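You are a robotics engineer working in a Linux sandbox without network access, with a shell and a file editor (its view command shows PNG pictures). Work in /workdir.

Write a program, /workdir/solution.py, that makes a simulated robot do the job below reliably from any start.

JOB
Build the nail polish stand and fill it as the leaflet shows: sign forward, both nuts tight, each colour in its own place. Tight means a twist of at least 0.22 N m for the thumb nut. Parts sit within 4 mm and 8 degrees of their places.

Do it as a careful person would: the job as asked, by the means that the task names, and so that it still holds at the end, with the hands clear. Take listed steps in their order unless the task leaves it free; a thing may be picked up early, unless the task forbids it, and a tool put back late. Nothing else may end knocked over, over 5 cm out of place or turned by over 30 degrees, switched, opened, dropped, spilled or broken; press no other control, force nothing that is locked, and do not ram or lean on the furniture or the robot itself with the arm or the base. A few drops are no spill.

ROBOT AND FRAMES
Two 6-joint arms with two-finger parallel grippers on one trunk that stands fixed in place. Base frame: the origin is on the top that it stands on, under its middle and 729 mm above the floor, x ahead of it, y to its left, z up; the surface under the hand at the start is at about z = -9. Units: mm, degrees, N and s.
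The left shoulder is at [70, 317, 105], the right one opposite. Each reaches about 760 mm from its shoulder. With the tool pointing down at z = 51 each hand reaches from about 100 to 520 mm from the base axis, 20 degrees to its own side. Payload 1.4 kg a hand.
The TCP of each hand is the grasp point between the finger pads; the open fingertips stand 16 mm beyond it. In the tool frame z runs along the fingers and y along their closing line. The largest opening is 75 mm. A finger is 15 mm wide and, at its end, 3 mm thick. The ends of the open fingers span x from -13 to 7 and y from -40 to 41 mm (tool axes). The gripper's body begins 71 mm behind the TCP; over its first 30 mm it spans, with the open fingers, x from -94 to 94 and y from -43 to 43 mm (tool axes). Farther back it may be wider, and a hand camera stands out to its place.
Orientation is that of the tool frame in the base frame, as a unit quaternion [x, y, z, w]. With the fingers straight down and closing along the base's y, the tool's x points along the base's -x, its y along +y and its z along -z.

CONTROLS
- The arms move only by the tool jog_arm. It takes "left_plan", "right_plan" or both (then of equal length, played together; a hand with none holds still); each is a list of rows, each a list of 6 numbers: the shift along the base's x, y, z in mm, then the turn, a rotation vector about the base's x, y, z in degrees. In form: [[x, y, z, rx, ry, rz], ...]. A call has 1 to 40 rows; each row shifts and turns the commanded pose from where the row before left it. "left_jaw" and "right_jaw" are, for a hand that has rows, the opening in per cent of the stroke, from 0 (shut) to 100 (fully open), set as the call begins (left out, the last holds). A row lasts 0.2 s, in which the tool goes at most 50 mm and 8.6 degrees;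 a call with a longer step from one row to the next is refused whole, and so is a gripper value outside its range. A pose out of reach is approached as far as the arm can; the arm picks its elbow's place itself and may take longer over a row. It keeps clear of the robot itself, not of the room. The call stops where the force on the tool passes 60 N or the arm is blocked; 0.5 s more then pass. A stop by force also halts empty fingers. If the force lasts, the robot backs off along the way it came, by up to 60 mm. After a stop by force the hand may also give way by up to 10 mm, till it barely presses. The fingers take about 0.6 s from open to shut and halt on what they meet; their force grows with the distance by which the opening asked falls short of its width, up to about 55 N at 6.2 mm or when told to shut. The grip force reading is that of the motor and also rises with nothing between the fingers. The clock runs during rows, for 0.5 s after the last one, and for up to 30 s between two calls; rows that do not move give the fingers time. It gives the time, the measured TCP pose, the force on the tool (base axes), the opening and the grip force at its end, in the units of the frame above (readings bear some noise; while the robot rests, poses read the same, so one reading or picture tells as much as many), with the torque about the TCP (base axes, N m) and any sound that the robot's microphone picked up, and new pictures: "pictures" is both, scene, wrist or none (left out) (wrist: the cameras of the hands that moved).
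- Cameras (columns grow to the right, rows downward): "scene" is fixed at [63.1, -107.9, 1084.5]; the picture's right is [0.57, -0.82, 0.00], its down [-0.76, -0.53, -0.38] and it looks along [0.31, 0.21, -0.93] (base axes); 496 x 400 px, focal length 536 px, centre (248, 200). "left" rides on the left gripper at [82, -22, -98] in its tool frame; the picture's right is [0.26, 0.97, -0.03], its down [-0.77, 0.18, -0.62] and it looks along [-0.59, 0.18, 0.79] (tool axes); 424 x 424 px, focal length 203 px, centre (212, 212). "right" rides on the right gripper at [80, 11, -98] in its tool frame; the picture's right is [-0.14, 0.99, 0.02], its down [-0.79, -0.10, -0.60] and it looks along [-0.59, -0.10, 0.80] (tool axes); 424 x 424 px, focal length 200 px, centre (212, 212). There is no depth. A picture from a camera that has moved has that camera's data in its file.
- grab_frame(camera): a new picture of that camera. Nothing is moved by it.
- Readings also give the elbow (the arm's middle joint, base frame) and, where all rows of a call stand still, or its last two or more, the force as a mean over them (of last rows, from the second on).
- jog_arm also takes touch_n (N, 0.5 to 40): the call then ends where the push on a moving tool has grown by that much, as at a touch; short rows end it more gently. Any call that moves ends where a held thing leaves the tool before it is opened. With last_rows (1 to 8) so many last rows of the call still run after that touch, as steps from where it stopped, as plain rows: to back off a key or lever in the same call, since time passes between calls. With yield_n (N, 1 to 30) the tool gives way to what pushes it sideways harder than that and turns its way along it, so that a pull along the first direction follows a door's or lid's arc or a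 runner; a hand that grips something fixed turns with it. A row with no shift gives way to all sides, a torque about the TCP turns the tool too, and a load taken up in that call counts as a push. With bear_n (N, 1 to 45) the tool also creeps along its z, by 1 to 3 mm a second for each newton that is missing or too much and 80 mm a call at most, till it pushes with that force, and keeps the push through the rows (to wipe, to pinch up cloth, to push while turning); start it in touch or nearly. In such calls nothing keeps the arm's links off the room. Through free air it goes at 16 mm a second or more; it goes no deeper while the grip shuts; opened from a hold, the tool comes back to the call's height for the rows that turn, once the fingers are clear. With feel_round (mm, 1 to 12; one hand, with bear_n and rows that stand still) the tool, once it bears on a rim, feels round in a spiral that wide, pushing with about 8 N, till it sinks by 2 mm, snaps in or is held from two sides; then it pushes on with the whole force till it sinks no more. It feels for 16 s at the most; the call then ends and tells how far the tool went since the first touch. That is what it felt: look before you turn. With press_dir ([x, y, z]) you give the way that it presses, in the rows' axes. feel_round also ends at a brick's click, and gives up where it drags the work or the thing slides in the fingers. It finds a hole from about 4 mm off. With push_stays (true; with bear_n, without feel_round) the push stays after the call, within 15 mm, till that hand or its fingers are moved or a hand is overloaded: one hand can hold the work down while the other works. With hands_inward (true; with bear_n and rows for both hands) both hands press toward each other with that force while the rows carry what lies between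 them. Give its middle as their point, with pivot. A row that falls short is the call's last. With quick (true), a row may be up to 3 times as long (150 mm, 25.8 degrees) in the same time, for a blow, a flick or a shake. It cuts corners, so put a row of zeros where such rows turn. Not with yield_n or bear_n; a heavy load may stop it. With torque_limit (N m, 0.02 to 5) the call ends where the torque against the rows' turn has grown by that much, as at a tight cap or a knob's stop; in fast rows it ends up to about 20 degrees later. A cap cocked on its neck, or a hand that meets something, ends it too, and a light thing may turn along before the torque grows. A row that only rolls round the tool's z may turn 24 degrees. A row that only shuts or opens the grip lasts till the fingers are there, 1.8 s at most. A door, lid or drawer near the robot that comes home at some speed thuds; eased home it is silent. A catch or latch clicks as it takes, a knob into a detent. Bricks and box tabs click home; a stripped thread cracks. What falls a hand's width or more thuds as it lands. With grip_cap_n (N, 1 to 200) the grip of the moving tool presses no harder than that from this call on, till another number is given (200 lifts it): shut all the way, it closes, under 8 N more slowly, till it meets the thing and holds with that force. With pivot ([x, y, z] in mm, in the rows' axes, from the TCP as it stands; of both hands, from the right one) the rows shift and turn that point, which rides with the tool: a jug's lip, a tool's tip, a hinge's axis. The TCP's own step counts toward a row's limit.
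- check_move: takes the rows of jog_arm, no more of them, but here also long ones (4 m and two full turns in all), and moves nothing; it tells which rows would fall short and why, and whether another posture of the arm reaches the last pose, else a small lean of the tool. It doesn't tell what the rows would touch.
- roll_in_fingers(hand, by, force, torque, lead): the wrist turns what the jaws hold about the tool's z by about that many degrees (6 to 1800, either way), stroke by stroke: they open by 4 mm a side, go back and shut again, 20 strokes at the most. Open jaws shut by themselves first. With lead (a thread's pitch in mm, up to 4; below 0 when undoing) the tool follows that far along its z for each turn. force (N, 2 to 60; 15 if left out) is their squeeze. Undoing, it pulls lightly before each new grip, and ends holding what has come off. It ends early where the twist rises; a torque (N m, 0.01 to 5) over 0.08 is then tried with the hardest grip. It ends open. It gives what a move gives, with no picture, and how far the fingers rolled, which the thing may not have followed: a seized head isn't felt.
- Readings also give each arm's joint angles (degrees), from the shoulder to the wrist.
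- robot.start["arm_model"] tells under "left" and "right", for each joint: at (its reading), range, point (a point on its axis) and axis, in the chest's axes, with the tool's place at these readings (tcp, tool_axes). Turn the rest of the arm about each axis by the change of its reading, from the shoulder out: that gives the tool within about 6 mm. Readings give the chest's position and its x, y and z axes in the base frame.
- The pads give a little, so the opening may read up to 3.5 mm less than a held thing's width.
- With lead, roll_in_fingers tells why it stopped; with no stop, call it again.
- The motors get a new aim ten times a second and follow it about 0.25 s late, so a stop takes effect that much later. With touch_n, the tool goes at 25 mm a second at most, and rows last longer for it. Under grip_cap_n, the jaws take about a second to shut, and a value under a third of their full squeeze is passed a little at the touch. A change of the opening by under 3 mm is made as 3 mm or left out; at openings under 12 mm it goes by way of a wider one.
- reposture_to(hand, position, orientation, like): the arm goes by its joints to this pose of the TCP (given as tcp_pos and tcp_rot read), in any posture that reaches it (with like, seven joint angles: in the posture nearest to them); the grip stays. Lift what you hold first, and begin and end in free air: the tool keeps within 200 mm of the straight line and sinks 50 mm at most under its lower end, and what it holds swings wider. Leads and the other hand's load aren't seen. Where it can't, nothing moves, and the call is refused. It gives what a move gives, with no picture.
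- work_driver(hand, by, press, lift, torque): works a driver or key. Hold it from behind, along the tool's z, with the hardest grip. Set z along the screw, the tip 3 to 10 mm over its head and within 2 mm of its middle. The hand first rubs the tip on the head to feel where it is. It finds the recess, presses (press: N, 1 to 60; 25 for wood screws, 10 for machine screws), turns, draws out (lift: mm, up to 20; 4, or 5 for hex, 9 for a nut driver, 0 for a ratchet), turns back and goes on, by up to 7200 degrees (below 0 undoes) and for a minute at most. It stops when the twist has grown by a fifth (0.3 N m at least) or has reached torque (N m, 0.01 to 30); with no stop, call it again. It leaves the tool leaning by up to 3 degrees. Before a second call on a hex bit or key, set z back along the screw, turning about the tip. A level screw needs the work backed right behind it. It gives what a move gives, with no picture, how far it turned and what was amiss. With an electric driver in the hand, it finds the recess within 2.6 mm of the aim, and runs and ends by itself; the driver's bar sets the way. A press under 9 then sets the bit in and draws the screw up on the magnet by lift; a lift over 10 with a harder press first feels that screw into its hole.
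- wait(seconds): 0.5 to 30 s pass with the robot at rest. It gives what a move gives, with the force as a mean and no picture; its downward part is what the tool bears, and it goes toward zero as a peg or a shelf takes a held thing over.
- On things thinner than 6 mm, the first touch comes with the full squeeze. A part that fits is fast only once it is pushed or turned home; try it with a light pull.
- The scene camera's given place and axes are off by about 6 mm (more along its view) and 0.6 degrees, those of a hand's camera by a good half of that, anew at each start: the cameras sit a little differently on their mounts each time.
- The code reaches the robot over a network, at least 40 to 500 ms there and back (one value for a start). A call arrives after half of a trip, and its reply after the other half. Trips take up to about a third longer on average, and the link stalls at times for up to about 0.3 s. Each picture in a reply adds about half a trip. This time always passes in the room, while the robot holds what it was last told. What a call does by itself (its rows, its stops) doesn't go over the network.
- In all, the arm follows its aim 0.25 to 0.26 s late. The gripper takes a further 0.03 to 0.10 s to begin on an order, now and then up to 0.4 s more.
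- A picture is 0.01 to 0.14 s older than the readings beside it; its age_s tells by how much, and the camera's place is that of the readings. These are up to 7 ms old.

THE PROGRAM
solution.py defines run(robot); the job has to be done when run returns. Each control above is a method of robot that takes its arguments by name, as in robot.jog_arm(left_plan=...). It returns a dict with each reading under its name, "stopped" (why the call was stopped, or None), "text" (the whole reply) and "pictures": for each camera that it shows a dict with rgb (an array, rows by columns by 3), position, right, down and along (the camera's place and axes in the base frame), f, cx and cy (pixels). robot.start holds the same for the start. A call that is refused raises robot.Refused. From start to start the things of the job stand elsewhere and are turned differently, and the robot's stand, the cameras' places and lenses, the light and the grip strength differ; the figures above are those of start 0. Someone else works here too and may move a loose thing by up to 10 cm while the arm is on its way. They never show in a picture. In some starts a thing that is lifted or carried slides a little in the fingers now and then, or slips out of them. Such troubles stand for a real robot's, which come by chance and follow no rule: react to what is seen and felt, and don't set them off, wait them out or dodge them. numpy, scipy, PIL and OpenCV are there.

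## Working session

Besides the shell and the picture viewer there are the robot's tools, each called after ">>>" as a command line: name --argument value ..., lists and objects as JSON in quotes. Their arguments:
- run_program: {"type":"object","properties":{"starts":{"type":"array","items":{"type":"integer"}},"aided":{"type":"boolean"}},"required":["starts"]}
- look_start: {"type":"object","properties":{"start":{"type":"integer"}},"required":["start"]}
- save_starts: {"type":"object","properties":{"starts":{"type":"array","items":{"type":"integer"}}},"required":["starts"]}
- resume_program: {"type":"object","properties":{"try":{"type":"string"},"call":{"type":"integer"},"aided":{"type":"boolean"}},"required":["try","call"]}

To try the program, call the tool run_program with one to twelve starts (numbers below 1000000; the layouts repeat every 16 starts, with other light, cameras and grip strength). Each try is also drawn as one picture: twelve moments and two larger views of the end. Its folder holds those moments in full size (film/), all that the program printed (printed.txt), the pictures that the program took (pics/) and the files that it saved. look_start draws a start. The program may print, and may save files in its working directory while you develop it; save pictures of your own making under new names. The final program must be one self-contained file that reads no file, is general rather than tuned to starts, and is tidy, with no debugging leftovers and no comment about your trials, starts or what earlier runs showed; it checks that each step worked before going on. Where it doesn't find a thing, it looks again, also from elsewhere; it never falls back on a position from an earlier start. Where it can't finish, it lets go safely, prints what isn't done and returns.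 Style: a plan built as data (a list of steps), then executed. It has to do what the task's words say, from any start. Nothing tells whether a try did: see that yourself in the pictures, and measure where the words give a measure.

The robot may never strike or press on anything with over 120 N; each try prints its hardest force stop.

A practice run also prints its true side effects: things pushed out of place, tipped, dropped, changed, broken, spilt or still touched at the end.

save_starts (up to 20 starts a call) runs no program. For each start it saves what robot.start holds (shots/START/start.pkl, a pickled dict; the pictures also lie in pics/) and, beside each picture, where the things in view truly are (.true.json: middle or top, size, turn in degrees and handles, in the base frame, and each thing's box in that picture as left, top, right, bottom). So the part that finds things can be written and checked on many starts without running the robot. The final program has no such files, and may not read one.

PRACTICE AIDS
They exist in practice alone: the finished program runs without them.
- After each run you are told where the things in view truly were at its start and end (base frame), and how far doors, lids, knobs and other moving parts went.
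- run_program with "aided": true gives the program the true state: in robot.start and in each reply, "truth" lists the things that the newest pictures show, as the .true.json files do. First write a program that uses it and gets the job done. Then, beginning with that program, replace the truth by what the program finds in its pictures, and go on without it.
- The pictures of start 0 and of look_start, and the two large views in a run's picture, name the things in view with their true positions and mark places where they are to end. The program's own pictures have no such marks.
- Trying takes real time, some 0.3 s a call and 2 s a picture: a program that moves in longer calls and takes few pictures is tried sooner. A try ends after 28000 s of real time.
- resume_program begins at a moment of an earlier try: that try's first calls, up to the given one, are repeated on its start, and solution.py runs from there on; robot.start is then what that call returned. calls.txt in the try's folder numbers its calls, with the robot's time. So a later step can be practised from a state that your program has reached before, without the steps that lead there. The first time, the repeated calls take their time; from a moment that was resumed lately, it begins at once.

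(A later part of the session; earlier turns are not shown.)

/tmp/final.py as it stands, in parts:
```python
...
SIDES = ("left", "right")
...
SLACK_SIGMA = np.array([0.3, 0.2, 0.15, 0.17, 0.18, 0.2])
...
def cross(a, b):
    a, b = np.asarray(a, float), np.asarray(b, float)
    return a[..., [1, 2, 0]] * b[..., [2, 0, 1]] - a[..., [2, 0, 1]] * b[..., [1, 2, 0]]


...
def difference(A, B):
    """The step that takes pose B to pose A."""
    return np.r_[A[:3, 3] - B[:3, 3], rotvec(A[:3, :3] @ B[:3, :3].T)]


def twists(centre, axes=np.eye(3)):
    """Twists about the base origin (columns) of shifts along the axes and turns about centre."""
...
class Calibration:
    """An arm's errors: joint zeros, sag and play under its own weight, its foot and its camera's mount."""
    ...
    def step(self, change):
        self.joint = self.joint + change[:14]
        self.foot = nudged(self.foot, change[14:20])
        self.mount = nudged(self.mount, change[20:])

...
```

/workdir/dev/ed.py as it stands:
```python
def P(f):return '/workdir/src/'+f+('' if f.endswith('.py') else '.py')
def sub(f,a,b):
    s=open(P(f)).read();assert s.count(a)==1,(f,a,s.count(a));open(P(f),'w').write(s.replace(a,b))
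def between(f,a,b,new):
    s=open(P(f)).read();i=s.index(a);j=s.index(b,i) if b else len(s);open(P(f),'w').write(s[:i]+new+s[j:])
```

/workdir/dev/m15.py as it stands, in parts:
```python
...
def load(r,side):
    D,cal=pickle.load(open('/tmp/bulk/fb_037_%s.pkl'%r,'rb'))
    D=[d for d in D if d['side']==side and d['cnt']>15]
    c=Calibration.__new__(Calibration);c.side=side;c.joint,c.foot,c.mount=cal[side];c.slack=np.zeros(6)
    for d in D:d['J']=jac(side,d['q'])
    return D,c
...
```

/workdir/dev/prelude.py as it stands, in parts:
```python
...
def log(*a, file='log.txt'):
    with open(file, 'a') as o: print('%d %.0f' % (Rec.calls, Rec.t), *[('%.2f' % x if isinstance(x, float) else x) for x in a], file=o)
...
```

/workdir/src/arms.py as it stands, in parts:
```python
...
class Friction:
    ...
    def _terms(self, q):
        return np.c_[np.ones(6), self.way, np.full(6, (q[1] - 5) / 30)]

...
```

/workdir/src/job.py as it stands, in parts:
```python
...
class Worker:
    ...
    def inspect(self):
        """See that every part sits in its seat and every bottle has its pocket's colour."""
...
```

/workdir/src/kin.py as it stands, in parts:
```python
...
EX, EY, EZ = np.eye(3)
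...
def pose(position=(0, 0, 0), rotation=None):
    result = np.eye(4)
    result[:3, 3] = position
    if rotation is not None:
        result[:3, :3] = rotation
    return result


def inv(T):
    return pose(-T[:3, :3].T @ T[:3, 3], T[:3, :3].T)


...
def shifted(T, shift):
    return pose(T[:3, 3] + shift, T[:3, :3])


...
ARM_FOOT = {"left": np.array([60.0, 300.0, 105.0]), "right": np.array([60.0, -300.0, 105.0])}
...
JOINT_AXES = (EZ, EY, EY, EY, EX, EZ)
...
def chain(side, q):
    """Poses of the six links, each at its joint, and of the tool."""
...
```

```bash
cd /workdir && cat src/arms.py; grep -n "roughly_for\|readings_for\|\.frames(\|_terms" src/*.py
```

```text
# ---------------------------------------------------------------- driving the joints

FULLY_OPEN = 75.0


class Failed(Exception):
    """A step did not work out."""


class Stopped(Failed):
    """The robot ended a move early."""


class NoWay(Failed):
    """An arm cannot go where it should."""


def tool_at(side, q):
    return chain(side, q)[-1]


def paced(side, waypoints, millimetres=40.0, degrees=6.5):
    """Joint angles, row by row, along straight lines between waypoints, easing in and out."""
    rows = []
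    for a, b in zip(waypoints, waypoints[1:]):
        poses = [tool_at(side, a + (b - a) * t) for t in np.linspace(0, 1, 6)]
        steps = np.array([difference(B, A) for A, B in zip(poses, poses[1:])]).reshape(-1, 2, 3)
        need = 5 * (np.linalg.norm(steps, axis=2) / (millimetres, degrees)).max()
        shares = np.ones(1) if need < 0.3 else np.r_[0.3, np.ones(math.ceil(max(need - 0.6, 0))), 0.3]
        rows += [a + (b - a) * t for t in np.cumsum(shares) / shares.sum()]
    return rows


class Friction:
    """By how much each joint trails its command: a bias, a lag against its way of turning and a sag with reach."""

    def __init__(self):
        self.state = np.c_[np.zeros(6), [0.28, 0.48, 0.5, 0.4, 0.48, 0.46], [0, -0.4, -0.1, 0, 0, 0]]
        self.covariance = np.tile(np.diag([0.15 ** 2, 0.12 ** 2, 0.2 ** 2]), (6, 1, 1))
        self.way = np.zeros(6)

    def _terms(self, q):
        return np.c_[np.ones(6), self.way, np.full(6, (q[1] - 5) / 30)]

    def lead(self, q, turn):
        """How far the command has to lead the joints after they turn by this much more."""
        self.way = np.clip(self.way + turn / 0.15, -1, 1)
        return (self.state * self._terms(q)).sum(1)

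    def learn(self, q, lag, turned):
        self.covariance[:, 0, 0] += 0.02 ** 2 + 0.0008 * min(turned.max(), 40)
        self.covariance[:, 1, 1] += 0.01 ** 2
        for joint in np.flatnonzero((turned > 0.3) & (np.abs(self.way) == 1)):
            row = self._terms(q)[joint]
            gain = self.covariance[joint] @ row / (row @ self.covariance[joint] @ row + 0.2 ** 2)
            self.state[joint] += gain * np.clip(lag[joint] - row @ self.state[joint], -1, 1)
            self.covariance[joint] -= np.outer(gain, row @ self.covariance[joint])


class Drive:
    """The robot's controls in terms of joint angles, with what was last commanded and read."""

    def __init__(self, robot, scene):
        self.robot, self.scene = robot, scene
        self.q = {side: read_joints(robot.start, side) for side in SIDES}
        self.command = dict(self.q)
        self._note(robot.start)

    def _note(self, reply):
        self.reply = reply
        for side in SIDES:
            q = read_joints(reply, side)
            if np.abs(q - self.q[side]).max() > 0.3:
                self.scene.arm_moved(side, np.abs(q - self.q[side]).max())
            self.q[side] = q

    def play(self, paths, opening=None, look=(), **options):
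        """Command rows of joint angles for one or both arms; gives the shots of the cameras in look."""
        paths = {side: [self.command[side]] + list(paths.get(side, [])) for side in {*paths, *look}}
        stops = [np.array([path[min(k, len(path) - 1)] for path in paths.values()])
                 for k in range(max(map(len, paths.values())) + bool(look))]

        def steps(start, end):
            return np.array([difference(tool_at(side, b), tool_at(side, a)) for side, a, b in zip(paths, start, end)])

        aims = stops[:1]
        for start, end in zip(stops, stops[1:]):
            pieces = int((np.linalg.norm(steps(start, end).reshape(-1, 2, 3), axis=2) / (45, 8.05)).max()) + 1
            aims += list(np.linspace(start, end, pieces + 1)[1:])
        for side, width in (opening or {}).items():
            options[side + "_jaw"] = float(np.clip(100 * width / FULLY_OPEN, 0, 100))
        while len(aims) > 1:
            some, aims = aims[:41], aims[40:]
            rows = np.array([steps(start, end) for start, end in zip(some, some[1:])]).round(4)
            plans = {side + "_plan": rows[:, n].tolist() for n, side in enumerate(paths)}
            if np.ptp(some, axis=0).max() > 5 and "fall short" in (verdict := self.robot.check_move(**plans)["text"]):
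                raise NoWay(verdict)
            if look and len(aims) < 2:
                options["pictures"] = "wrist"
            self._note(self.robot.jog_arm(**plans, **options))
            halted = [side for side in paths if self.reply["stopped"] or side + " hand out of reach" in self.reply["text"]]
            self.command.update({side: self.q[side] if side in halted else q for side, q in zip(paths, some[-1])})
            if halted:
                raise Stopped(self.reply["stopped"] or "the %s hand is out of reach" % halted[0])
        return [Shot(self.reply, side, self.scene.calibration) for side in look]


# ---------------------------------------------------------------- one arm among the things

HOME = {"left": np.array([30.0, -28, 6, -14, 0, 0]), "right": np.array([-10.0, -28, 6, -14, 0, 0])}
LEVERS = np.radians([450, 450, 400, 280, 200, 130])  # mm that the hand goes for each degree
TRAVEL_GAP, ARMS_GAP = 16.0, 36.0


class Arm:
    def __init__(self, side, drive, scene):
        self.side, self.drive, self.scene = side, drive, scene
        self.calibration = scene.calibration[side]
        self.friction = Friction()
        self.random = np.random.default_rng(len(side))
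        self.held = self.other = self.grasp = self.way_out = self.taken = None
        self.balked = []

    @property
    def q(self):
        return self.drive.q[self.side]

    @property
    def width(self):
        return self.drive.reply[self.side + "_width"]

    @property
    def tool(self):
        return self.calibration.tool(self.q)[0]

    def carrying(self, T, height=0.0):
        """The tool pose that brings the held thing so far above a pose."""
        return shifted(T, EZ * height) @ inv(self.held.T)

    def solids(self, q=None):
        solids = arm_solids(self.calibration, self.q if q is None else q, self.width)
        return solids + ([(self.held.shape, solids[-1][1] @ self.held.T)] if self.held else [])

    def room(self, without=(), more=()):
        """What the arm must keep clear of, apart from the other arm."""
        things = [(thing.shape, thing.T) for thing in self.scene.things if not thing.holder and thing not in without]
        feet = [(LINK_SHAPES[0], calibration.foot) for calibration in self.scene.calibration.values()]
        return Obstacles(things + self.scene.fixtures + feet + list(more))

    def balls(self, width=None):
        balls = hand_balls(self.width if width is None else width, self.calibration.mount)
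        return np.vstack([balls, moved_balls(self.held.T, self.held.shape.balls())]) if self.held else balls

    def gap(self, q, room, balls):
        frames = self.calibration.frames(q)
        links = np.vstack([moved_balls(frames[link], some) for link, some in LINK_BALLS.items()])
        hand = moved_balls(frames[-1], balls)
        return min(room.gap(hand), room.gap(links), UPPER_ARM.gap(moved_balls(inv(frames[1]), hand)) + 10)

    def route(self, goal, width=None):
        """Waypoints from here to the goal that keep clear of everything; a load rather goes up first, then across."""
        room, balls = self.room(more=self.other.solids()), self.balls(width)
        ends = np.array([self.q, goal])
        end_gaps = np.array([self.gap(q, room, balls) for q in ends])

        def spare(q):
            away = np.linalg.norm((q - ends) * LEVERS, axis=1)
            wanted = min(care * TRAVEL_GAP, (end_gaps - 1.5 + 0.06 * care ** 2 * away).min())
            return self.gap(q, room, balls) - wanted

        @functools.lru_cache(None)
        def is_free(i, j):
            length, gone = np.abs(nodes[j] - nodes[i]) @ LEVERS, 3.0
            while gone < length:
                left = spare(nodes[i] + (nodes[j] - nodes[i]) * gone / length)
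                if left < 0:
                    return False
                gone += 8 + left
            return True

        def above(share, height):
            """Joint angles for a place so far along the straight way, and so high above it."""
            start, here, end = (self.calibration.tool(ends[0] + (goal - ends[0]) * t)[0] for t in (0, share, 1))
            return self.calibration.roughly_for(pose((start + (end - start) * share)[:3, 3] + EZ * height, here[:3, :3]))[0]

        def scattered(count):
            """Joint angles above the straight way, then such as lie around those found so far."""
            if count and len(nodes) == 2:
                shares = (0, 1, 0.3, 0.6) if self.held else (0, 1)
                yield from itertools.starmap(above, itertools.product(shares, (15, 32, 52, 75, 100, 135)))
            for _ in range(count - 1):
                a, b = (nodes[k] for k in self.random.integers(min(len(nodes), 30), size=2))
                spread = self.random.normal((0, -12, -8, 0, 0, 0), (8, 8, 8, 10, 12, 15)) * self.random.uniform(0.2, 1.4)
                yield a + (b - a) * max(0, self.random.uniform(-0.5, 0.5)) + spread

        nodes = list(ends)
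        for count, care in ((0, 1), *[(1, 1)] * bool(self.held), (40, 1), (80, 0.85), (160, 0.65)):
            if care < 1:
                is_free.cache_clear()
            for q in scattered(count):
                q = np.clip(q, JOINT_LOW + 2, JOINT_HIGH - 2)
                if q[2] > -55 and spare(q) > 0:
                    nodes.append(q)
            lengths = spatial.distance.squareform(spatial.distance.pdist(np.array(nodes) * LEVERS)) + 60
            if self.held:
                places = np.array([tool_at(self.side, q)[:2, 3] for q in nodes])
                lengths[0, np.linalg.norm(places - places[0], axis=1) < 15] *= 0.4
            for _ in range(3 * len(nodes)):
                before = sparse.csgraph.dijkstra(lengths, indices=0, return_predecessors=True)[1]
                if before[1] < 0:
                    break
                way = [1]
                while way[0]:
                    way.insert(0, before[way[0]])
                blocked = next((pair for pair in zip(way, way[1:]) if not is_free(*sorted(pair))), None)
                if blocked is None:
                    return [nodes[i] for i in way]
                lengths[blocked] = lengths[blocked[::-1]] = 0
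        raise NoWay("the %s arm has no free way" % self.side)

    def follow(self, path, opening=None, look=(), touching=False, **options):
        """Go along joint readings."""
        passed = [self.q] + path
        commands = [q + self.friction.lead(q, q - before) for before, q in zip(passed, path)]
        shots = self.drive.play({self.side: commands}, None if opening is None else {self.side: opening}, look, **options)
        if not touching:
            log("fr", self.side[0], *self.q, *(commands[-1] - self.q), *self.friction.way, *(path[-1] - self.q), *(path[-1] - passed[max(len(passed) - 4, 0)]), file="friction.txt")  # DEV
            self.friction.learn(self.q, commands[-1] - self.q, np.ptp(passed, axis=0))
        return shots

    def go(self, goal, opening=None, look=()):
        """Go through free air to joint readings while the other arm stays where it is."""
        waypoints = self.route(goal, max(self.width, opening or 0))
        log("travel", self.side, goal, len(waypoints))  # DEV
        return self.follow(paced(self.side, waypoints, 28 if self.held else 36), opening, look)

    def travel(self, goal, opening=None, look=()):
        """Go through free air to joint readings or to a tool pose; the other arm makes way if it has to."""
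        goal = self.calibration.readings_for(goal) if np.ndim(goal) == 2 else goal
        if self.gap(goal, Obstacles(self.other.solids()), self.balls(max(self.width, opening or 0))) < ARMS_GAP - 4:
            self.other.go_home()
        for make_way in (self.other.go_home, self.go_home):
            with contextlib.suppress(NoWay):
                return self.go(goal, opening, look)
            log("NOWAY", self.side)  # DEV
            make_way()
        return self.go(goal, opening, look)

    def return_to(self, T):
        """Come back to a tool pose after making way."""
        if np.linalg.norm(difference(self.tool, T)) > 25:
            self.travel(T)

    def go_home(self):
        if np.abs(self.q - HOME[self.side]).max() > 3:
            try:
                self.go(HOME[self.side])
            except NoWay:
                self.other.go(HOME[self.other.side])
                self.go(HOME[self.side])

    def line(self, start, end, step):
        """Joint readings along the straight way between two tool poses."""
        change = difference(end, start)
        count = math.ceil(max(np.linalg.norm(change[:3]) / step, np.linalg.norm(change[3:]) / 4, 0.1))
        return [self.calibration.readings_for(nudged(start, change * k / count)) for k in range(1, count + 1)]

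    def move(self, T, step=12.0, **options):
        return self.follow(self.line(self.tool, T, step), **options)

    def lift(self, height, step):
        """Go straight up, and once more if friction keeps the hand back."""
        goal = shifted(self.tool, EZ * height)
        self.move(goal, step)
        short = goal[2, 3] - self.tool[2, 3]
        if short > 4:
            self.move(shifted(goal, EZ * min(short, 10)), step)

    def dip(self, start, end, **options):
        """Go back to one pose and from there to another, so that every joint's friction is known."""
        top, rest = self.calibration.readings_for(start), self.line(start, end, 2.5)
        return self.follow([top, top + 0.4 * np.sign(top - rest[-1]), top] + rest, **options)

    def settle(self, T, away, within=1.3):
        """Come to a tool pose from a little way off, till the TCP is within so many mm of it."""
        for attempt in range(6):
            log("  settle", difference(self.tool, T))  # DEV
            if np.linalg.norm(difference(self.tool, T)[:3] * (1, 1, 0.6)) < within + 0.2 * attempt:
                break
            self.dip(shifted(T, 4 * unit(away)), T)
        if np.linalg.norm(difference(self.tool, T)[:3]) > within + 3.5:
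            raise Failed("the %s hand does not get there" % self.side)

    @contextlib.contextmanager
    def trying(self, T):
        """Note a tool pose as one that has not worked, if what is done at it fails."""
        self.balked.append(T)
        yield
        self.balked.pop()

    def misgiving(self, T):
        """The extra cost of a tool pose like those that have not worked."""
        return sum(3 * math.exp(-np.sum((difference(T, other) / 28) ** 2)) for other in self.balked)

    def grip(self, opening, look=(), **options):
        """Move the fingers while the arm keeps its command."""
        return self.drive.play({self.side: [self.drive.command[self.side]]}, {self.side: opening}, look, **options)

    def look(self):
        return self.drive.play({}, look=[self.side])

    def viewpoint(self, points, others=(), unlike=(), elevation=40.0, reach=(120, 420), facing=(0, 0, 0)):
        """Joint readings from which the camera sees the points well, from another side than the eyes in unlike."""
        points = np.asarray(points, float)
        middle, balls = points.mean(0), self.balls()
        rooms = [(self.room(), 24)] + [(Obstacles(others), ARMS_GAP) for _ in others[:1]]
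        blockers = [(thing.shape, thing.T) for thing in self.scene.things if not thing.holder] + list(others)
        mount, tools, choices = self.calibration.mount, [self.tool], []
        heading = math.degrees(math.atan2(*(middle - ARM_FOOT[self.side])[1::-1]))
        for yaw, lean, roll, far, x, y in self.random.uniform((-130, -25, -45, reach[0], -0.5, -0.75),
                                                              (130, 75, 45, reach[1], 0.5, -0.1), (2000, 6)):
            R = hand_turn(heading + yaw, lean, roll)
            tools.append(pose(middle - R @ apply(mount, far * unit((x, y, 1))), R))
        for T in tools:
            q, margin = (self.q, 99) if T is tools[0] else self.calibration.roughly_for(T)
            if margin > 3 and q[2] > -42:
                camera = T @ mount
                local, toward = apply(inv(camera), points), unit(camera[:3, 3] - middle)
                framed = (np.abs(local[:, :2] / np.maximum(local[:, 2:], 1) - (0, -0.42)) < (0.8, 0.45)).all(1)
                cost = (max(np.linalg.norm(local.mean(0)), reach[0]) / 100 + abs(math.degrees(math.asin(toward[2])) - elevation) / 25
                        + 6 * (1 - framed.mean()) + sum(2.5 * (toward @ unit(eye - middle)) ** 4 for eye in unlike)
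                        - 4 * toward @ facing + np.abs(q - self.q).max() / 200 + 0.6 * (q is not self.q)
                        + max(-40 - q[1], 0) / 10)
                choices.append((cost, q, camera[:3, 3]))
        best = (np.inf, None)
        for cost, q, eye in sorted(choices, key=lambda choice: choice[0]):
            if cost < best[0] and all(self.gap(q, room, balls) > gap for room, gap in rooms):
                best = min(best, (cost + 4 * hidden(eye, points, blockers, 1).mean(), q), key=lambda choice: choice[0])
        return best[1]
src/arms.py:44:    def _terms(self, q):
src/arms.py:50:        return (self.state * self._terms(q)).sum(1)
src/arms.py:56:            row = self._terms(q)[joint]
src/arms.py:157:        frames = self.calibration.frames(q)
src/arms.py:186:            return self.calibration.roughly_for(pose((start + (end - start) * share)[:3, 3] + EZ * height, here[:3, :3]))[0]
src/arms.py:241:        goal = self.calibration.readings_for(goal) if np.ndim(goal) == 2 else goal
src/arms.py:268:        return [self.calibration.readings_for(nudged(start, change * k / count)) for k in range(1, count + 1)]
src/arms.py:283:        top, rest = self.calibration.readings_for(start), self.line(start, end, 2.5)
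src/arms.py:327:            q, margin = (self.q, 99) if T is tools[0] else self.calibration.roughly_for(T)
src/calib.py:74:    def _terms(self, q):
src/calib.py:87:        basis, screws = self._terms(q)
src/calib.py:94:        true = q + self._terms(q)[0] @ self.joint
src/calib.py:97:    def roughly_for(self, T):
src/calib.py:103:    def readings_for(self, T):
src/calib.py:105:        q = self.roughly_for(T)[0]
src/calib.py:106:        return q + self.joint[:6] - self._terms(q)[0] @ self.joint - self.slack * SLACK_KEPT
src/grasps.py:78:                    q, margin = arm.calibration.roughly_for(T)
src/grasps.py:80:                        margin = min(margin, arm.calibration.roughly_for(shifted(T, EZ * LIFT))[1] + 1)
src/grasps.py:102:            q, margin = arm.calibration.roughly_for(shifted(T, shift))
src/grasps.py:181:            q, margin = arm.calibration.roughly_for(shifted(tool, EZ * 14))
src/hand.py:121:    frames = calibration.frames(q)
src/job.py:182:        solids = [solid for T in tools for solid in arm.solids(arm.calibration.readings_for(T))] + arm.solids()
src/job.py:314:        arm.travel(arm.calibration.readings_for(above) + SHOULDER_RAISED * (fit.depth > 10))
src/job.py:420:            return arm.follow([arm.calibration.readings_for(at(angle, height)) for angle in angles], **options)
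```

```bash
cd /workdir && tar czf src_037.tgz src && python - <<'E'
import sys;sys.path.insert(0,'dev')
from ed import *
import inspect;print(inspect.getsource(sub),inspect.getsource(between))
E
cd dev; cat > m20.py <<'E'
from m15 import *
def terms(c,q):
    return c._terms(q)[0]
def screws(side,q):
    F=chain(side,q);P=np.array([f[:3,3] for f in F[:6]]);A=np.array([f[:3,:3]@a for f,a in zip(F,JOINT_AXES)])
    return F[-1],np.radians(np.vstack([cross(P,A).T,A.T]))
def gn(D,c,M,L,o=2,lam=0):
    k=copy.copy(c);k.foot=shifted(k.foot,-M@k.joint[:6]);x=np.zeros(26);x[:14]=k.joint-np.r_[np.zeros(6), 0.055, 0.06, 0.38, 0.45, 0.15, 0.15, 0.15, 0.07]
    S=Calibration.SIGMA.copy();S[14:17]=40
    for it in range(5):
        H=np.diag(S**-2.);g=H@x;cost=x@g;RR=[]
        for d in D:
            if 'B' not in d:d['B']=terms(c,d['q'])
            B=d['B'].copy();G=np.linalg.inv(d['J'])[:,:3]@M;n=np.linalg.norm(G@k.joint[:6],o)+1e-9
            if n>L:
                u=G@k.joint[:6]/n;G=(np.eye(6)-np.outer(u,u)*(o==2))@G*L/n
            B[:,:6]+=G
            T,sc=screws(k.side,d['q']+B@k.joint);T=k.foot@pose(-ARM_FOOT[k.side])@T;C=T@k.mount
            J=np.linalg.solve(twists(C[:3,3]),np.hstack([sc@B,twists(k.foot[:3,3]),twists(C[:3,3],T[:3,:3]),sc]))
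            V=J[:,26:]*SLACK_SIGMA**2*.3@J[:,26:].T+np.diag([.4]*3+[.08]*3)**2*60/d['cnt'];W=np.linalg.inv(V)
            e=difference(C,d['C']);m=e@W@e;w=1/(1+m/12);cost+=12*np.log(1+m/12);J=J[:,:26];RR.append(e)
            H=H+w*J.T@W@J;g=g+w*J.T@W@e
        s=-np.linalg.solve(H,g);x+=s;k.step(s)
    return cost,k,np.array(RR)
def Mof(lz,lx,l5,l6):
    M=np.zeros((3,6));M[0,3]=lz;M[2,3]=-lx;M[1,4]=-l5;M[1,5]=l6;return np.radians(M)
if __name__=='__main__':
  A=[(r,s) for r in ('206','179','191','183') for s in SIDES];DC={a:load(*a) for a in A}
  for kap in map(float,sys.argv[1:]):
    for L in ([99] if kap==0 else [8,10,11.5,13,15]):
        out={a:gn(*DC[a],kap*Mof(240,44,166,44),L) for a in A}
        print(kap,L,np.array([out[a][0] for a in A]).round(),round(sum(o[0] for o in out.values())),*[(out[r,'right'][1].foot[:3,3]-out[r,'left'][1].foot[:3,3]+600*EY).round(1) for r in ('206','179','191','183')],flush=True)
E
python m20.py 0 0.6 0.75 > /tmp/a1 & python m20.py 0.87 1 1.15 > /tmp/a2; wait; cat /tmp/a1 /tmp/a2
```

```text
def sub(f,a,b):
    s=open(P(f)).read();assert s.count(a)==1,(f,a,s.count(a));open(P(f),'w').write(s.replace(a,b))
 def between(f,a,b,new):
    s=open(P(f)).read();i=s.index(a);j=s.index(b,i) if b else len(s);open(P(f),'w').write(s[:i]+new+s[j:])

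0.0 99 [115. 360. 109. 353. 100. 209. 167.  95.] 1507 [-10.4  -2.6   2.9] [-17.5  -2.7   2.2] [18.3 -2.6 -5.2] [-13.   -2.5   4.8]
0.6 8 [109. 486. 108. 319. 108. 239. 165.  98.] 1633 [-2.1 -2.5  0.5] [-5.5 -1.2 -0.1] [ 3.8 -1.7 -2.5] [-1.7  1.1  2.6]
0.6 10 [109. 392. 108. 319. 108. 196. 155.  98.] 1487 [-1.4 -2.2  1. ] [-5.5 -1.2 -0.1] [ 3.5 -1.6 -2.6] [-1.3  1.3  2.8]
0.6 11.5 [109. 390. 108. 343. 108. 190. 155.  98.] 1502 [-1.2 -2.2  1.2] [-4.9 -1.2  0.1] [ 3.1 -1.6 -2.8] [-1.3  1.3  2.8]
0.6 13 [109. 390. 108. 365. 108. 190. 155.  98.] 1523 [-1.2 -2.2  1.2] [-4.7 -1.2  0.2] [ 3.1 -1.6 -2.8] [-1.3  1.3  2.8]
0.6 15 [109. 377. 108. 365. 108. 190. 155.  98.] 1510 [-1.1 -2.2  1.3] [-4.7 -1.2  0.2] [ 3.1 -1.6 -2.8] [-1.3  1.3  2.8]
0.75 8 [180. 623. 108. 376. 139. 330. 170. 100.] 2026 [ 0.4 -2.4  0.4] [-4.1 -0.9 -1. ] [ 2.1 -1.5 -0.9] [1.1 2.1 2. ]
0.75 10 [112. 528. 108. 344. 114. 250. 170. 100.] 1726 [ 0.2 -2.4  0.5] [-2.8 -0.9 -0.6] [ 0.5 -1.5 -1.7] [1.1 2.1 2. ]
0.75 11.5 [112. 437. 108. 344. 114. 200. 150. 100.] 1565 [ 0.7 -2.2  0.9] [-2.8 -0.9 -0.6] [ 0.2 -1.4 -1.7] [1.6 2.2 2.3]
0.75 13 [112. 414. 108. 344. 114. 197. 150. 100.] 1540 [ 0.9 -2.2  0.8] [-2.8 -0.9 -0.6] [-0.3 -1.4 -1.9] [1.6 2.2 2.3]
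0.75 15 [112. 406. 108. 374. 114. 181. 150. 100.] 1546 [ 1.  -2.1  1. ] [-1.8 -0.8 -0.2] [-0.4 -1.4 -1.9] [1.6 2.2 2.3]
0.87 8 [154. 938. 108. 447. 143. 352. 216. 102.] 2461 [-0.1 -2.4 -0.7] [-2.6 -0.6 -1.4] [-0.  -1.3 -0.3] [3.1 2.8 1.5]
0.87 10 [116. 606. 108. 374. 120. 275. 174. 102.] 1875 [ 1.8 -2.3  0.3] [-1.3 -0.5 -1.1] [-1.2 -1.3 -0.7] [3.2 2.8 1.6]
0.87 11.5 [116. 558. 108. 364. 120. 256. 174. 102.] 1797 [ 2.1 -2.4  0.4] [-0.7 -0.6 -0.9] [-1.9 -1.3 -0.9] [3.2 2.8 1.6]
0.87 13 [116. 494. 108. 364. 120. 203. 147. 102.] 1653 [ 2.5 -2.2  0.7] [-0.7 -0.6 -0.9] [-2.3 -1.2 -1. ] [3.7 2.9 1.7]
0.87 15 [116. 433. 108. 366. 120. 193. 147. 102.] 1585 [ 2.7 -2.2  0.7] [-0.5 -0.6 -0.8] [-2.8 -1.2 -1.1] [3.7 2.9 1.7]
1.0 8 [ 196. 1295.  108.  573.  150.  373.  361.  105.] 3161 [ 0.3 -2.9 -1.5] [-1.8 -0.4 -1.8] [-2.3 -1.1  0.4] [4.5 3.4 0.9]
1.0 10 [161. 700. 108. 438. 126. 373. 178. 105.] 2189 [ 3.6 -2.3 -0. ] [-0.1 -0.3 -1.6] [-2.7 -1.1  0.3] [5.3 3.5 1. ]
1.0 11.5 [122. 641. 108. 400. 126. 287. 178. 105.] 1967 [ 3.8 -2.3  0.1] [ 0.7 -0.2 -1.5] [-3.6 -1.1  0. ] [5.3 3.5 1. ]
1.0 13 [122. 590. 108. 385. 126. 284. 178. 105.] 1898 [ 4.  -2.4  0.3] [ 1.4 -0.3 -1.3] [-4.  -1.1 -0.1] [5.3 3.5 1. ]
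1.0 15 [122. 485. 108. 385. 126. 207. 145. 105.] 1683 [ 4.5 -2.2  0.6] [ 1.4 -0.3 -1.3] [-4.6 -1.  -0.1] [5.9 3.6 1.2]
1.15 8 [ 344. 1113.  108.  647.  179.  497.  453.  108.] 3450 [-20.1  -6.2   4.1] [-1.  -0.1 -2.6] [-3.4 -1.1  1.3] [5.8 4.3 0.3]
1.15 10 [ 170. 1106.  108.  515.  134.  394.  279.  108.] 2815 [ 3.4 -2.5 -1. ] [ 1.6  0.  -2. ] [-5.  -0.9  1.1] [7.4 4.4 0.5]
1.15 11.5 [130. 743. 108. 471. 134. 395. 185. 108.] 2272 [ 5.5 -2.4 -0.2] [ 2.1  0.  -2. ] [-5.  -0.9  1.1] [7.6 4.4 0.4]
1.15 13 [130. 682. 108. 429. 134. 300. 185. 108.] 2076 [ 5.9 -2.4 -0.1] [ 2.9  0.2 -1.9] [-6.  -0.9  0.9] [7.6 4.4 0.4]
1.15 15 [130. 628. 108. 410. 134. 270. 185. 108.] 1973 [ 6.1 -2.5  0. ] [ 3.7  0.1 -1.7] [-6.7 -1.   0.9] [7.6 4.4 0.4]
```

```bash
cd /workdir/dev; python - <<'E'
s=open('m20.py').read()
s=s.replace("""            if n>L:
                u=G@k.joint[:6]/n;G=(np.eye(6)-np.outer(u,u)*(o==2))@G*L/n
            B[:,:6]+=G
            T,sc=screws(k.side,d['q']+B@k.joint)""","""            qt=d['q']+B@k.joint+G@k.joint[:6]*min(1,L/n)
            if n>L:
                u=G@k.joint[:6]/n;G=(np.eye(6)-np.outer(u,u)*(o==2))@G*L/n
            B[:,:6]+=G
            T,sc=screws(k.side,qt)""").replace("[8,10,11.5,13,15]","[7,8,9,10,11.5,13]")
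open('m20.py','w').write(s)
E
python m20.py 0 0.6 0.72 > /tmp/a1 & python m20.py 0.87 1 > /tmp/a2; wait; cat /tmp/a1 /tmp/a2
```

```text
0.0 99 [115. 360. 109. 353. 100. 209. 167.  95.] 1507 [-10.4  -2.6   2.9] [-17.5  -2.7   2.2] [18.3 -2.6 -5.2] [-13.   -2.5   4.8]
0.6 7 [109. 280. 108. 273. 105. 192. 149.  98.] 1316 [-0.9 -2.4  1.2] [-3.5 -1.2  0.8] [ 3.2 -1.7 -3. ] [-1.2  1.3  2.9]
0.6 8 [109. 288. 108. 299. 108. 188. 152.  98.] 1351 [-0.2 -2.2  1.8] [-2.5 -1.2  1. ] [ 3.2 -1.7 -2.8] [-1.1  1.3  2.9]
0.6 9 [109. 312. 108. 329. 108. 189. 155.  98.] 1410 [ 0.2 -2.1  2.2] [-3.1 -1.2  0.8] [ 3.  -1.6 -2.9] [-1.3  1.3  2.8]
0.6 10 [109. 342. 108. 336. 108. 191. 155.  98.] 1449 [-1.  -2.2  1.5] [-3.9 -1.2  0.5] [ 3.1 -1.6 -2.9] [-1.3  1.3  2.8]
0.6 11.5 [109. 344. 108. 349. 108. 190. 155.  98.] 1462 [-1.  -2.2  1.5] [-4.  -1.2  0.5] [ 3.1 -1.6 -2.8] [-1.3  1.3  2.8]
0.6 13 [109. 340. 108. 351. 108. 190. 155.  98.] 1460 [-1.1 -2.2  1.4] [-4.7 -1.2  0.2] [ 3.1 -1.6 -2.8] [-1.3  1.3  2.8]
0.72 7 [116. 317. 108. 257. 103. 206. 145. 100.] 1351 [-1.  -2.5 -0.2] [-2.5 -0.9  0. ] [ 1.1 -1.6 -2.1] [0.7 1.9 2.2]
0.72 8 [111. 286. 108. 257. 106. 192. 144. 100.] 1304 [ 0.1 -2.4  0.5] [-1.3 -0.8  0.3] [ 0.2 -1.5 -2.4] [1.  2.  2.3]
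0.72 9 [111. 277. 108. 273. 113. 183. 146. 100.] 1311 [ 1.1 -2.3  1.1] [-0.2 -0.8  0.5] [-0.3 -1.6 -2.5] [1.1 2.  2.4]
0.72 10 [111. 289. 108. 304. 113. 181. 149. 100.] 1354 [ 2.  -2.1  1.7] [ 1.  -0.8  0.8] [ 0.2 -1.5 -2.1] [1.2 2.  2.5]
0.72 11.5 [111. 333. 108. 334. 113. 183. 151. 100.] 1434 [ 2.8 -1.9  2.5] [-1.1 -0.8  0.2] [ 0.2 -1.4 -2.1] [1.  2.  2.4]
0.72 13 [111. 348. 108. 348. 113. 183. 151. 100.] 1462 [ 0.8 -2.1  1.3] [-1.3 -0.9  0.2] [ 0.4 -1.4 -2.1] [1.  2.  2.4]
0.87 7 [128. 416. 108. 279. 106. 230. 160. 102.] 1529 [-1.3 -2.7 -1.6] [-1.7 -0.5 -0.8] [-1.2 -1.4 -0.9] [2.6 2.6 1.3]
0.87 8 [121. 351. 108. 255. 106. 213. 147. 102.] 1403 [-0.  -2.5 -0.8] [-0.4 -0.5 -0.5] [-1.8 -1.4 -1.2] [2.9 2.7 1.5]
0.87 9 [117. 311. 108. 247. 109. 196. 143. 102.] 1332 [ 1.1 -2.5 -0.2] [ 0.9 -0.4 -0.3] [-2.7 -1.3 -1.5] [3.3 2.8 1.6]
0.87 10 [116. 286. 108. 252. 119. 182. 142. 102.] 1307 [ 2.2 -2.4  0.3] [ 2.3 -0.3 -0. ] [-3.1 -1.4 -1.5] [3.5 2.8 1.7]
0.87 11.5 [116. 282. 108. 285. 120. 173. 143. 102.] 1329 [ 4.3 -2.1  1.4] [ 4.1 -0.3  0.3] [-2.8 -1.4 -1.1] [3.8 2.9 1.8]
0.87 13 [116. 313. 108. 331. 120. 174. 147. 102.] 1411 [ 5.6 -1.8  2.2] [ 4.3 -0.3  0.3] [-3.3 -1.2 -1.1] [3.7 2.9 1.8]
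1.0 7 [140. 834. 108. 315. 112. 254. 183. 102.] 2048 [ 2.8 -4.2  1.6] [-1.2 -0.2 -1.5] [-2.1 -1.3 -0. ] [4.6 3.1 0.7]
1.0 8 [131. 437. 108. 279. 109. 235. 164. 105.] 1568 [-0.3 -2.8 -1.8] [ 0.2 -0.2 -1.2] [-3.3 -1.2 -0.3] [4.4 3.3 0.8]
1.0 9 [125. 376. 108. 256. 110. 217. 151. 105.] 1448 [ 1.  -2.6 -1.1] [ 1.6 -0.1 -0.9] [-4.2 -1.2 -0.5] [4.7 3.4 0.9]
1.0 10 [122. 333. 108. 246. 114. 199. 145. 105.] 1372 [ 2.  -2.6 -0.7] [ 2.9 -0.  -0.7] [-5.1 -1.2 -0.8] [5.2 3.5 1. ]
1.0 11.5 [122. 295. 108. 253. 130. 177. 142. 105.] 1331 [ 4.  -2.5  0.2] [ 5.   0.1 -0.3] [-6.  -1.3 -0.7] [5.5 3.5 1. ]
1.0 13 [122. 289. 108. 287. 126. 168. 142. 105.] 1347 [ 6.3 -2.2  1.2] [ 6.7  0.1 -0.2] [-5.  -1.2 -0.2] [5.9 3.6 1.1]
```

```bash
cd /workdir/dev; cat > m21.py <<'E'
from m20 import *
for a in (('206','right'),('179','right')):
    D,c=load(*a);M=Mof(190,44,0,0);cost,k,R=gn(D,c,M,9);print(a,cost,k.joint)
    for d,e in sorted(zip(D,R),key=lambda a:-np.linalg.norm(a[1]*(1,1,1,4,4,4)))[:14]:
        G=np.linalg.inv(d['J'])[:,:3]@M@k.joint[:6];print(d['n'],d['q'].round(0),int(d['cnt']),G.round(1),-e.round(1))
E
python m21.py
```

```text
('206', 'right') 276.92167478072497 [ 0.46 -0.07  0.2  -6.59  1.04 -0.19  0.07  0.06  0.32  0.39  0.22  0.15  0.15  0.08]
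110 [ 53.  48. -60. -31.  17.  23.] 16 [ 2.  -7.9 13.5 -6.1 -1.4 -1.6] [-17.2  -1.2   8.6  -0.1   0.6  -1. ]
114 [ 35.  56. -58. -25.  38.  52.] 25 [  1.4 -11.8  21.4 -10.6  -0.6  -1.6] [-16.4   0.4   0.5  -0.    1.6  -0.6]
124 [ 33.  47. -50. -13.  39.  89.] 21 [ 1.4 -8.6 14.4 -7.  -0.4 -1.8] [-9.9  7.2 -4.9  0.7 -0.   0.6]
122 [ 55.  48. -54. -44.  10. -30.] 59 [ 2.  -5.9  9.6 -3.9 -1.5 -1.3] [ 5.3 -0.6 -1.1  0.   0.1 -0.5]
160 [ 67. -14.  -4.  -9.  -6. -31.] 45 [ 5.7 -0.9 -0.8  2.3 -2.6 -5.1] [ 2.8  0.6 -0.3 -0.1  0.2 -0.3]
126 [ 62.  51. -50. -41.  18.  45.] 63 [ 2.1 -4.7  7.5 -3.3 -1.4 -1.7] [ 2.9 -1.1 -0.   0.   0.  -0.3]
134 [ 65.  28. -41. -22.  -5. -55.] 56 [ 2.8 -2.2  2.   0.3 -1.6 -2.3] [-2.1  1.1 -0.7 -0.1 -0.2  0.2]
12 [ 15.  -4.  -7.  -8.  12. -87.] 30 [ 1.2 -4.   2.4  1.4 -0.4 -1.2] [ 1.7 -1.  -0.1 -0.   0.1 -0.2]
138 [ 56.  29. -37. -12.  -1.  17.] 42 [ 2.6 -3.3  3.8 -0.5 -0.9 -2.4] [-1.5  1.5  0.4 -0.1  0.   0. ]
144 [ 65.  33. -32. -40. -12. -88.] 104 [ 2.5 -2.3  2.3  0.3 -1.6 -2. ] [ 0.4 -0.3 -1.2 -0.4  0.1  0. ]
146 [ 60.  36. -30. -52.  11. -89.] 83 [ 2.3 -3.1  3.9 -1.1 -1.7 -1.6] [-1.9  0.4  0.3  0.  -0.2  0.1]
188 [  6. -49.  70. -67.  39.  34.] 33 [ 1.  -8.9  0.8  7.6 -0.7 -0.9] [-0.6 -0.3 -0.3  0.  -0.1 -0.5]
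148 [ 51.  35. -27. -32.  15.  68.] 50 [ 2.1 -4.   5.3 -1.9 -0.9 -2. ] [-1.7  0.7  1.  -0.1 -0.1  0.1]
136 [ 62.  42. -40. -29.  -9. -91.] 65 [ 2.3 -3.1  4.1 -0.7 -1.1 -2.1] [-1.8  0.3  0.4  0.1 -0.1  0.2]
('179', 'right') 263.33042741102537 [ 0.63  0.36  0.04 -5.13 -0.71 -3.23  0.07  0.04  0.41  0.4   0.14  0.15  0.35  0.09]
110 [ 36.  51. -62. -24.  39.  71.] 19 [  1.2 -10.4  18.8  -9.2  -0.7  -1.2] [-16.2   1.6   6.7  -0.6  -0.3  -0.9]
112 [ 47.  44. -63. -15.  11. -72.] 82 [ 1.6 -7.4 12.7 -5.6 -0.9 -1.3] [ 3.2  0.5 -2.   0.   0.8  0.2]
116 [ 33.  40. -58. -29.  34. -90.] 66 [ 1.2 -7.4 12.4 -5.5 -0.8 -1. ] [ 0.6  1.5 -3.6  0.2  0.4  0.4]
124 [ 30.  54. -52. -29.  33. -68.] 73 [ 0.9 -7.5 13.1 -6.2 -0.4 -1. ] [-1.4  2.8 -1.6  0.1  0.4  0.4]
170 [ 34. -48.  23. -14.   3. -14.] 79 [ 8.4 -2.  -1.1  2.7 -5.3 -6.5] [-0.2 -0.1  1.3  0.5  0.3  0.3]
122 [ 46.  45. -53. -11.  -9. -42.] 67 [ 1.5 -5.1  8.2 -2.9 -0.5 -1.5] [ 1.4  1.6 -0.7  0.   0.3  0.2]
126 [ 42.  38. -48. -27.  -7. -91.] 99 [ 1.4 -4.5  6.7 -2.  -0.9 -1.1] [ 2.3 -0.2 -0.8 -0.1  0.  -0. ]
142 [ 30.  19. -33. -10.  20. -77.] 65 [ 1.4 -3.7  4.2 -0.9 -0.6 -1.3] [-1.6  0.8 -0.3 -0.1 -0.   0.2]
12 [ 15.  -5.  -7.  -9.  12. -88.] 47 [ 1.  -3.1  1.9  1.1 -0.3 -0.9] [ 1.5 -0.5 -0.  -0.1  0.2 -0.2]
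132 [ 37.  43. -44. -38.  41.  -2.] 81 [ 1.2 -5.3  8.5 -4.  -0.7 -1.2] [-0.2  1.1 -0.2  0.1  0.   0.3]
140 [ 33.  36. -36. -28.  39. -69.] 92 [ 1.2 -4.7  6.9 -3.  -0.5 -1.3] [-1.3  0.3  0.1  0.  -0.3  0.1]
118 [ 63.  30. -56. -22.   2. -66.] 86 [ 2.1 -2.3  2.6 -0.4 -1.6 -1.4] [ 1.4 -0.9  0.3  0.   0.2 -0. ]
134 [ 69.  47. -41. -29. -27.  14.] 52 [ 1.8 -1.7  2.1  0.5 -0.7 -1.9] [ 1.4 -0.5  0.7  0.1  0.  -0.1]
168 [ 43.  12.  17. -66.  33.  61.] 39 [ 1.8 -3.   3.  -0.9 -1.1 -1.7] [ 1.2 -0.7  0.5 -0.  -0.1 -0.2]
```

```bash
cd /workdir/dev; cat > m21.py <<'E'
from m20 import *
A=[('206','right'),('179','right'),('191','right'),('183','left'),('191','left'),('206','left')];DC={a:load(*a) for a in A}
DC={a:([d for d in D if d['cnt']>33],c) for a,(D,c) in DC.items()}
o=float(sys.argv[1])
for lz,lx,l5,l6 in ((0,0,0,0),(175,44,0,0),(210,44,0,0),(240,44,0,0),(240,44,166,44)):
    for L in ([99] if not lz else np.array([9.5,10.5,11.5,12.5])*lz/240*(1 if o==2 else .75)):
        out=[gn(*DC[a],Mof(lz,lx,l5,l6),L,o)[0] for a in A];print(o,lz,lx,l5,l6,round(L,1),np.round(out),round(sum(out)),flush=True)
E
python m21.py 2 > /tmp/a1 & python m21.py inf > /tmp/a2; wait; cat /tmp/a1 /tmp/a2
```

```text
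2.0 0 0 0 0 99 [240. 321. 171. 159.  97. 109.] 1097
2.0 175 44 0 0 6.9 [169. 220. 172. 128. 101. 119.] 908
2.0 175 44 0 0 7.7 [152. 218. 165. 128. 103. 113.] 879
2.0 175 44 0 0 8.4 [151. 227. 158. 130. 105. 109.] 881
2.0 175 44 0 0 9.1 [164. 246. 153. 135. 108. 108.] 914
2.0 210 44 0 0 8.3 [172. 209. 166. 125. 104. 126.] 903
2.0 210 44 0 0 9.2 [148. 207. 153. 123. 108. 120.] 860
2.0 210 44 0 0 10.1 [142. 213. 142. 123. 112. 118.] 852
2.0 210 44 0 0 10.9 [152. 231. 136. 127. 118. 120.] 884
2.0 240 44 0 0 9.5 [176. 207. 163. 126. 109. 134.] 914
2.0 240 44 0 0 10.5 [150. 204. 146. 121. 114. 130.] 865
2.0 240 44 0 0 11.5 [143. 211. 132. 121. 121. 131.] 860
2.0 240 44 0 0 12.5 [154. 231. 125. 124. 129. 137.] 899
2.0 240 44 166 44 9.5 [216. 204. 164. 139. 108. 116.] 946
2.0 240 44 166 44 10.5 [183. 198. 147. 136. 113. 114.] 891
2.0 240 44 166 44 11.5 [159. 205. 133. 135. 126. 114.] 873
2.0 240 44 166 44 12.5 [148. 226. 126. 134. 133. 114.] 881
inf 0 0 0 0 99 [240. 321. 171. 159.  97. 109.] 1097
inf 175 44 0 0 5.2 [174. 209. 147. 129. 100. 137.] 895
inf 175 44 0 0 5.7 [147. 212. 141. 128. 102. 127.] 857
inf 175 44 0 0 6.3 [146. 234. 137. 129. 107. 118.] 870
inf 175 44 0 0 6.8 [171. 260. 137. 133. 108. 111.] 919
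inf 210 44 0 0 6.2 [191. 205. 145. 129. 103. 147.] 919
inf 210 44 0 0 6.9 [152. 200. 134. 125. 109. 134.] 854
inf 210 44 0 0 7.5 [138. 220. 125. 123. 115. 124.] 845
inf 210 44 0 0 8.2 [156. 250. 122. 125. 115. 118.] 887
inf 240 44 0 0 7.1 [209. 207. 146. 132. 110. 153.] 958
inf 240 44 0 0 7.9 [161. 197. 132. 125. 121. 140.] 876
inf 240 44 0 0 8.6 [141. 222. 121. 122. 121. 130.] 858
inf 240 44 0 0 9.4 [156. 254. 120. 122. 121. 136.] 910
inf 240 44 166 44 7.1 [276. 211. 147. 142. 109. 122.] 1007
inf 240 44 166 44 7.9 [220. 197. 132. 139. 123. 116.] 926
inf 240 44 166 44 8.6 [182. 219. 121. 136. 123. 114.] 895
inf 240 44 166 44 9.4 [156. 250. 120. 134. 123. 114.] 897
```

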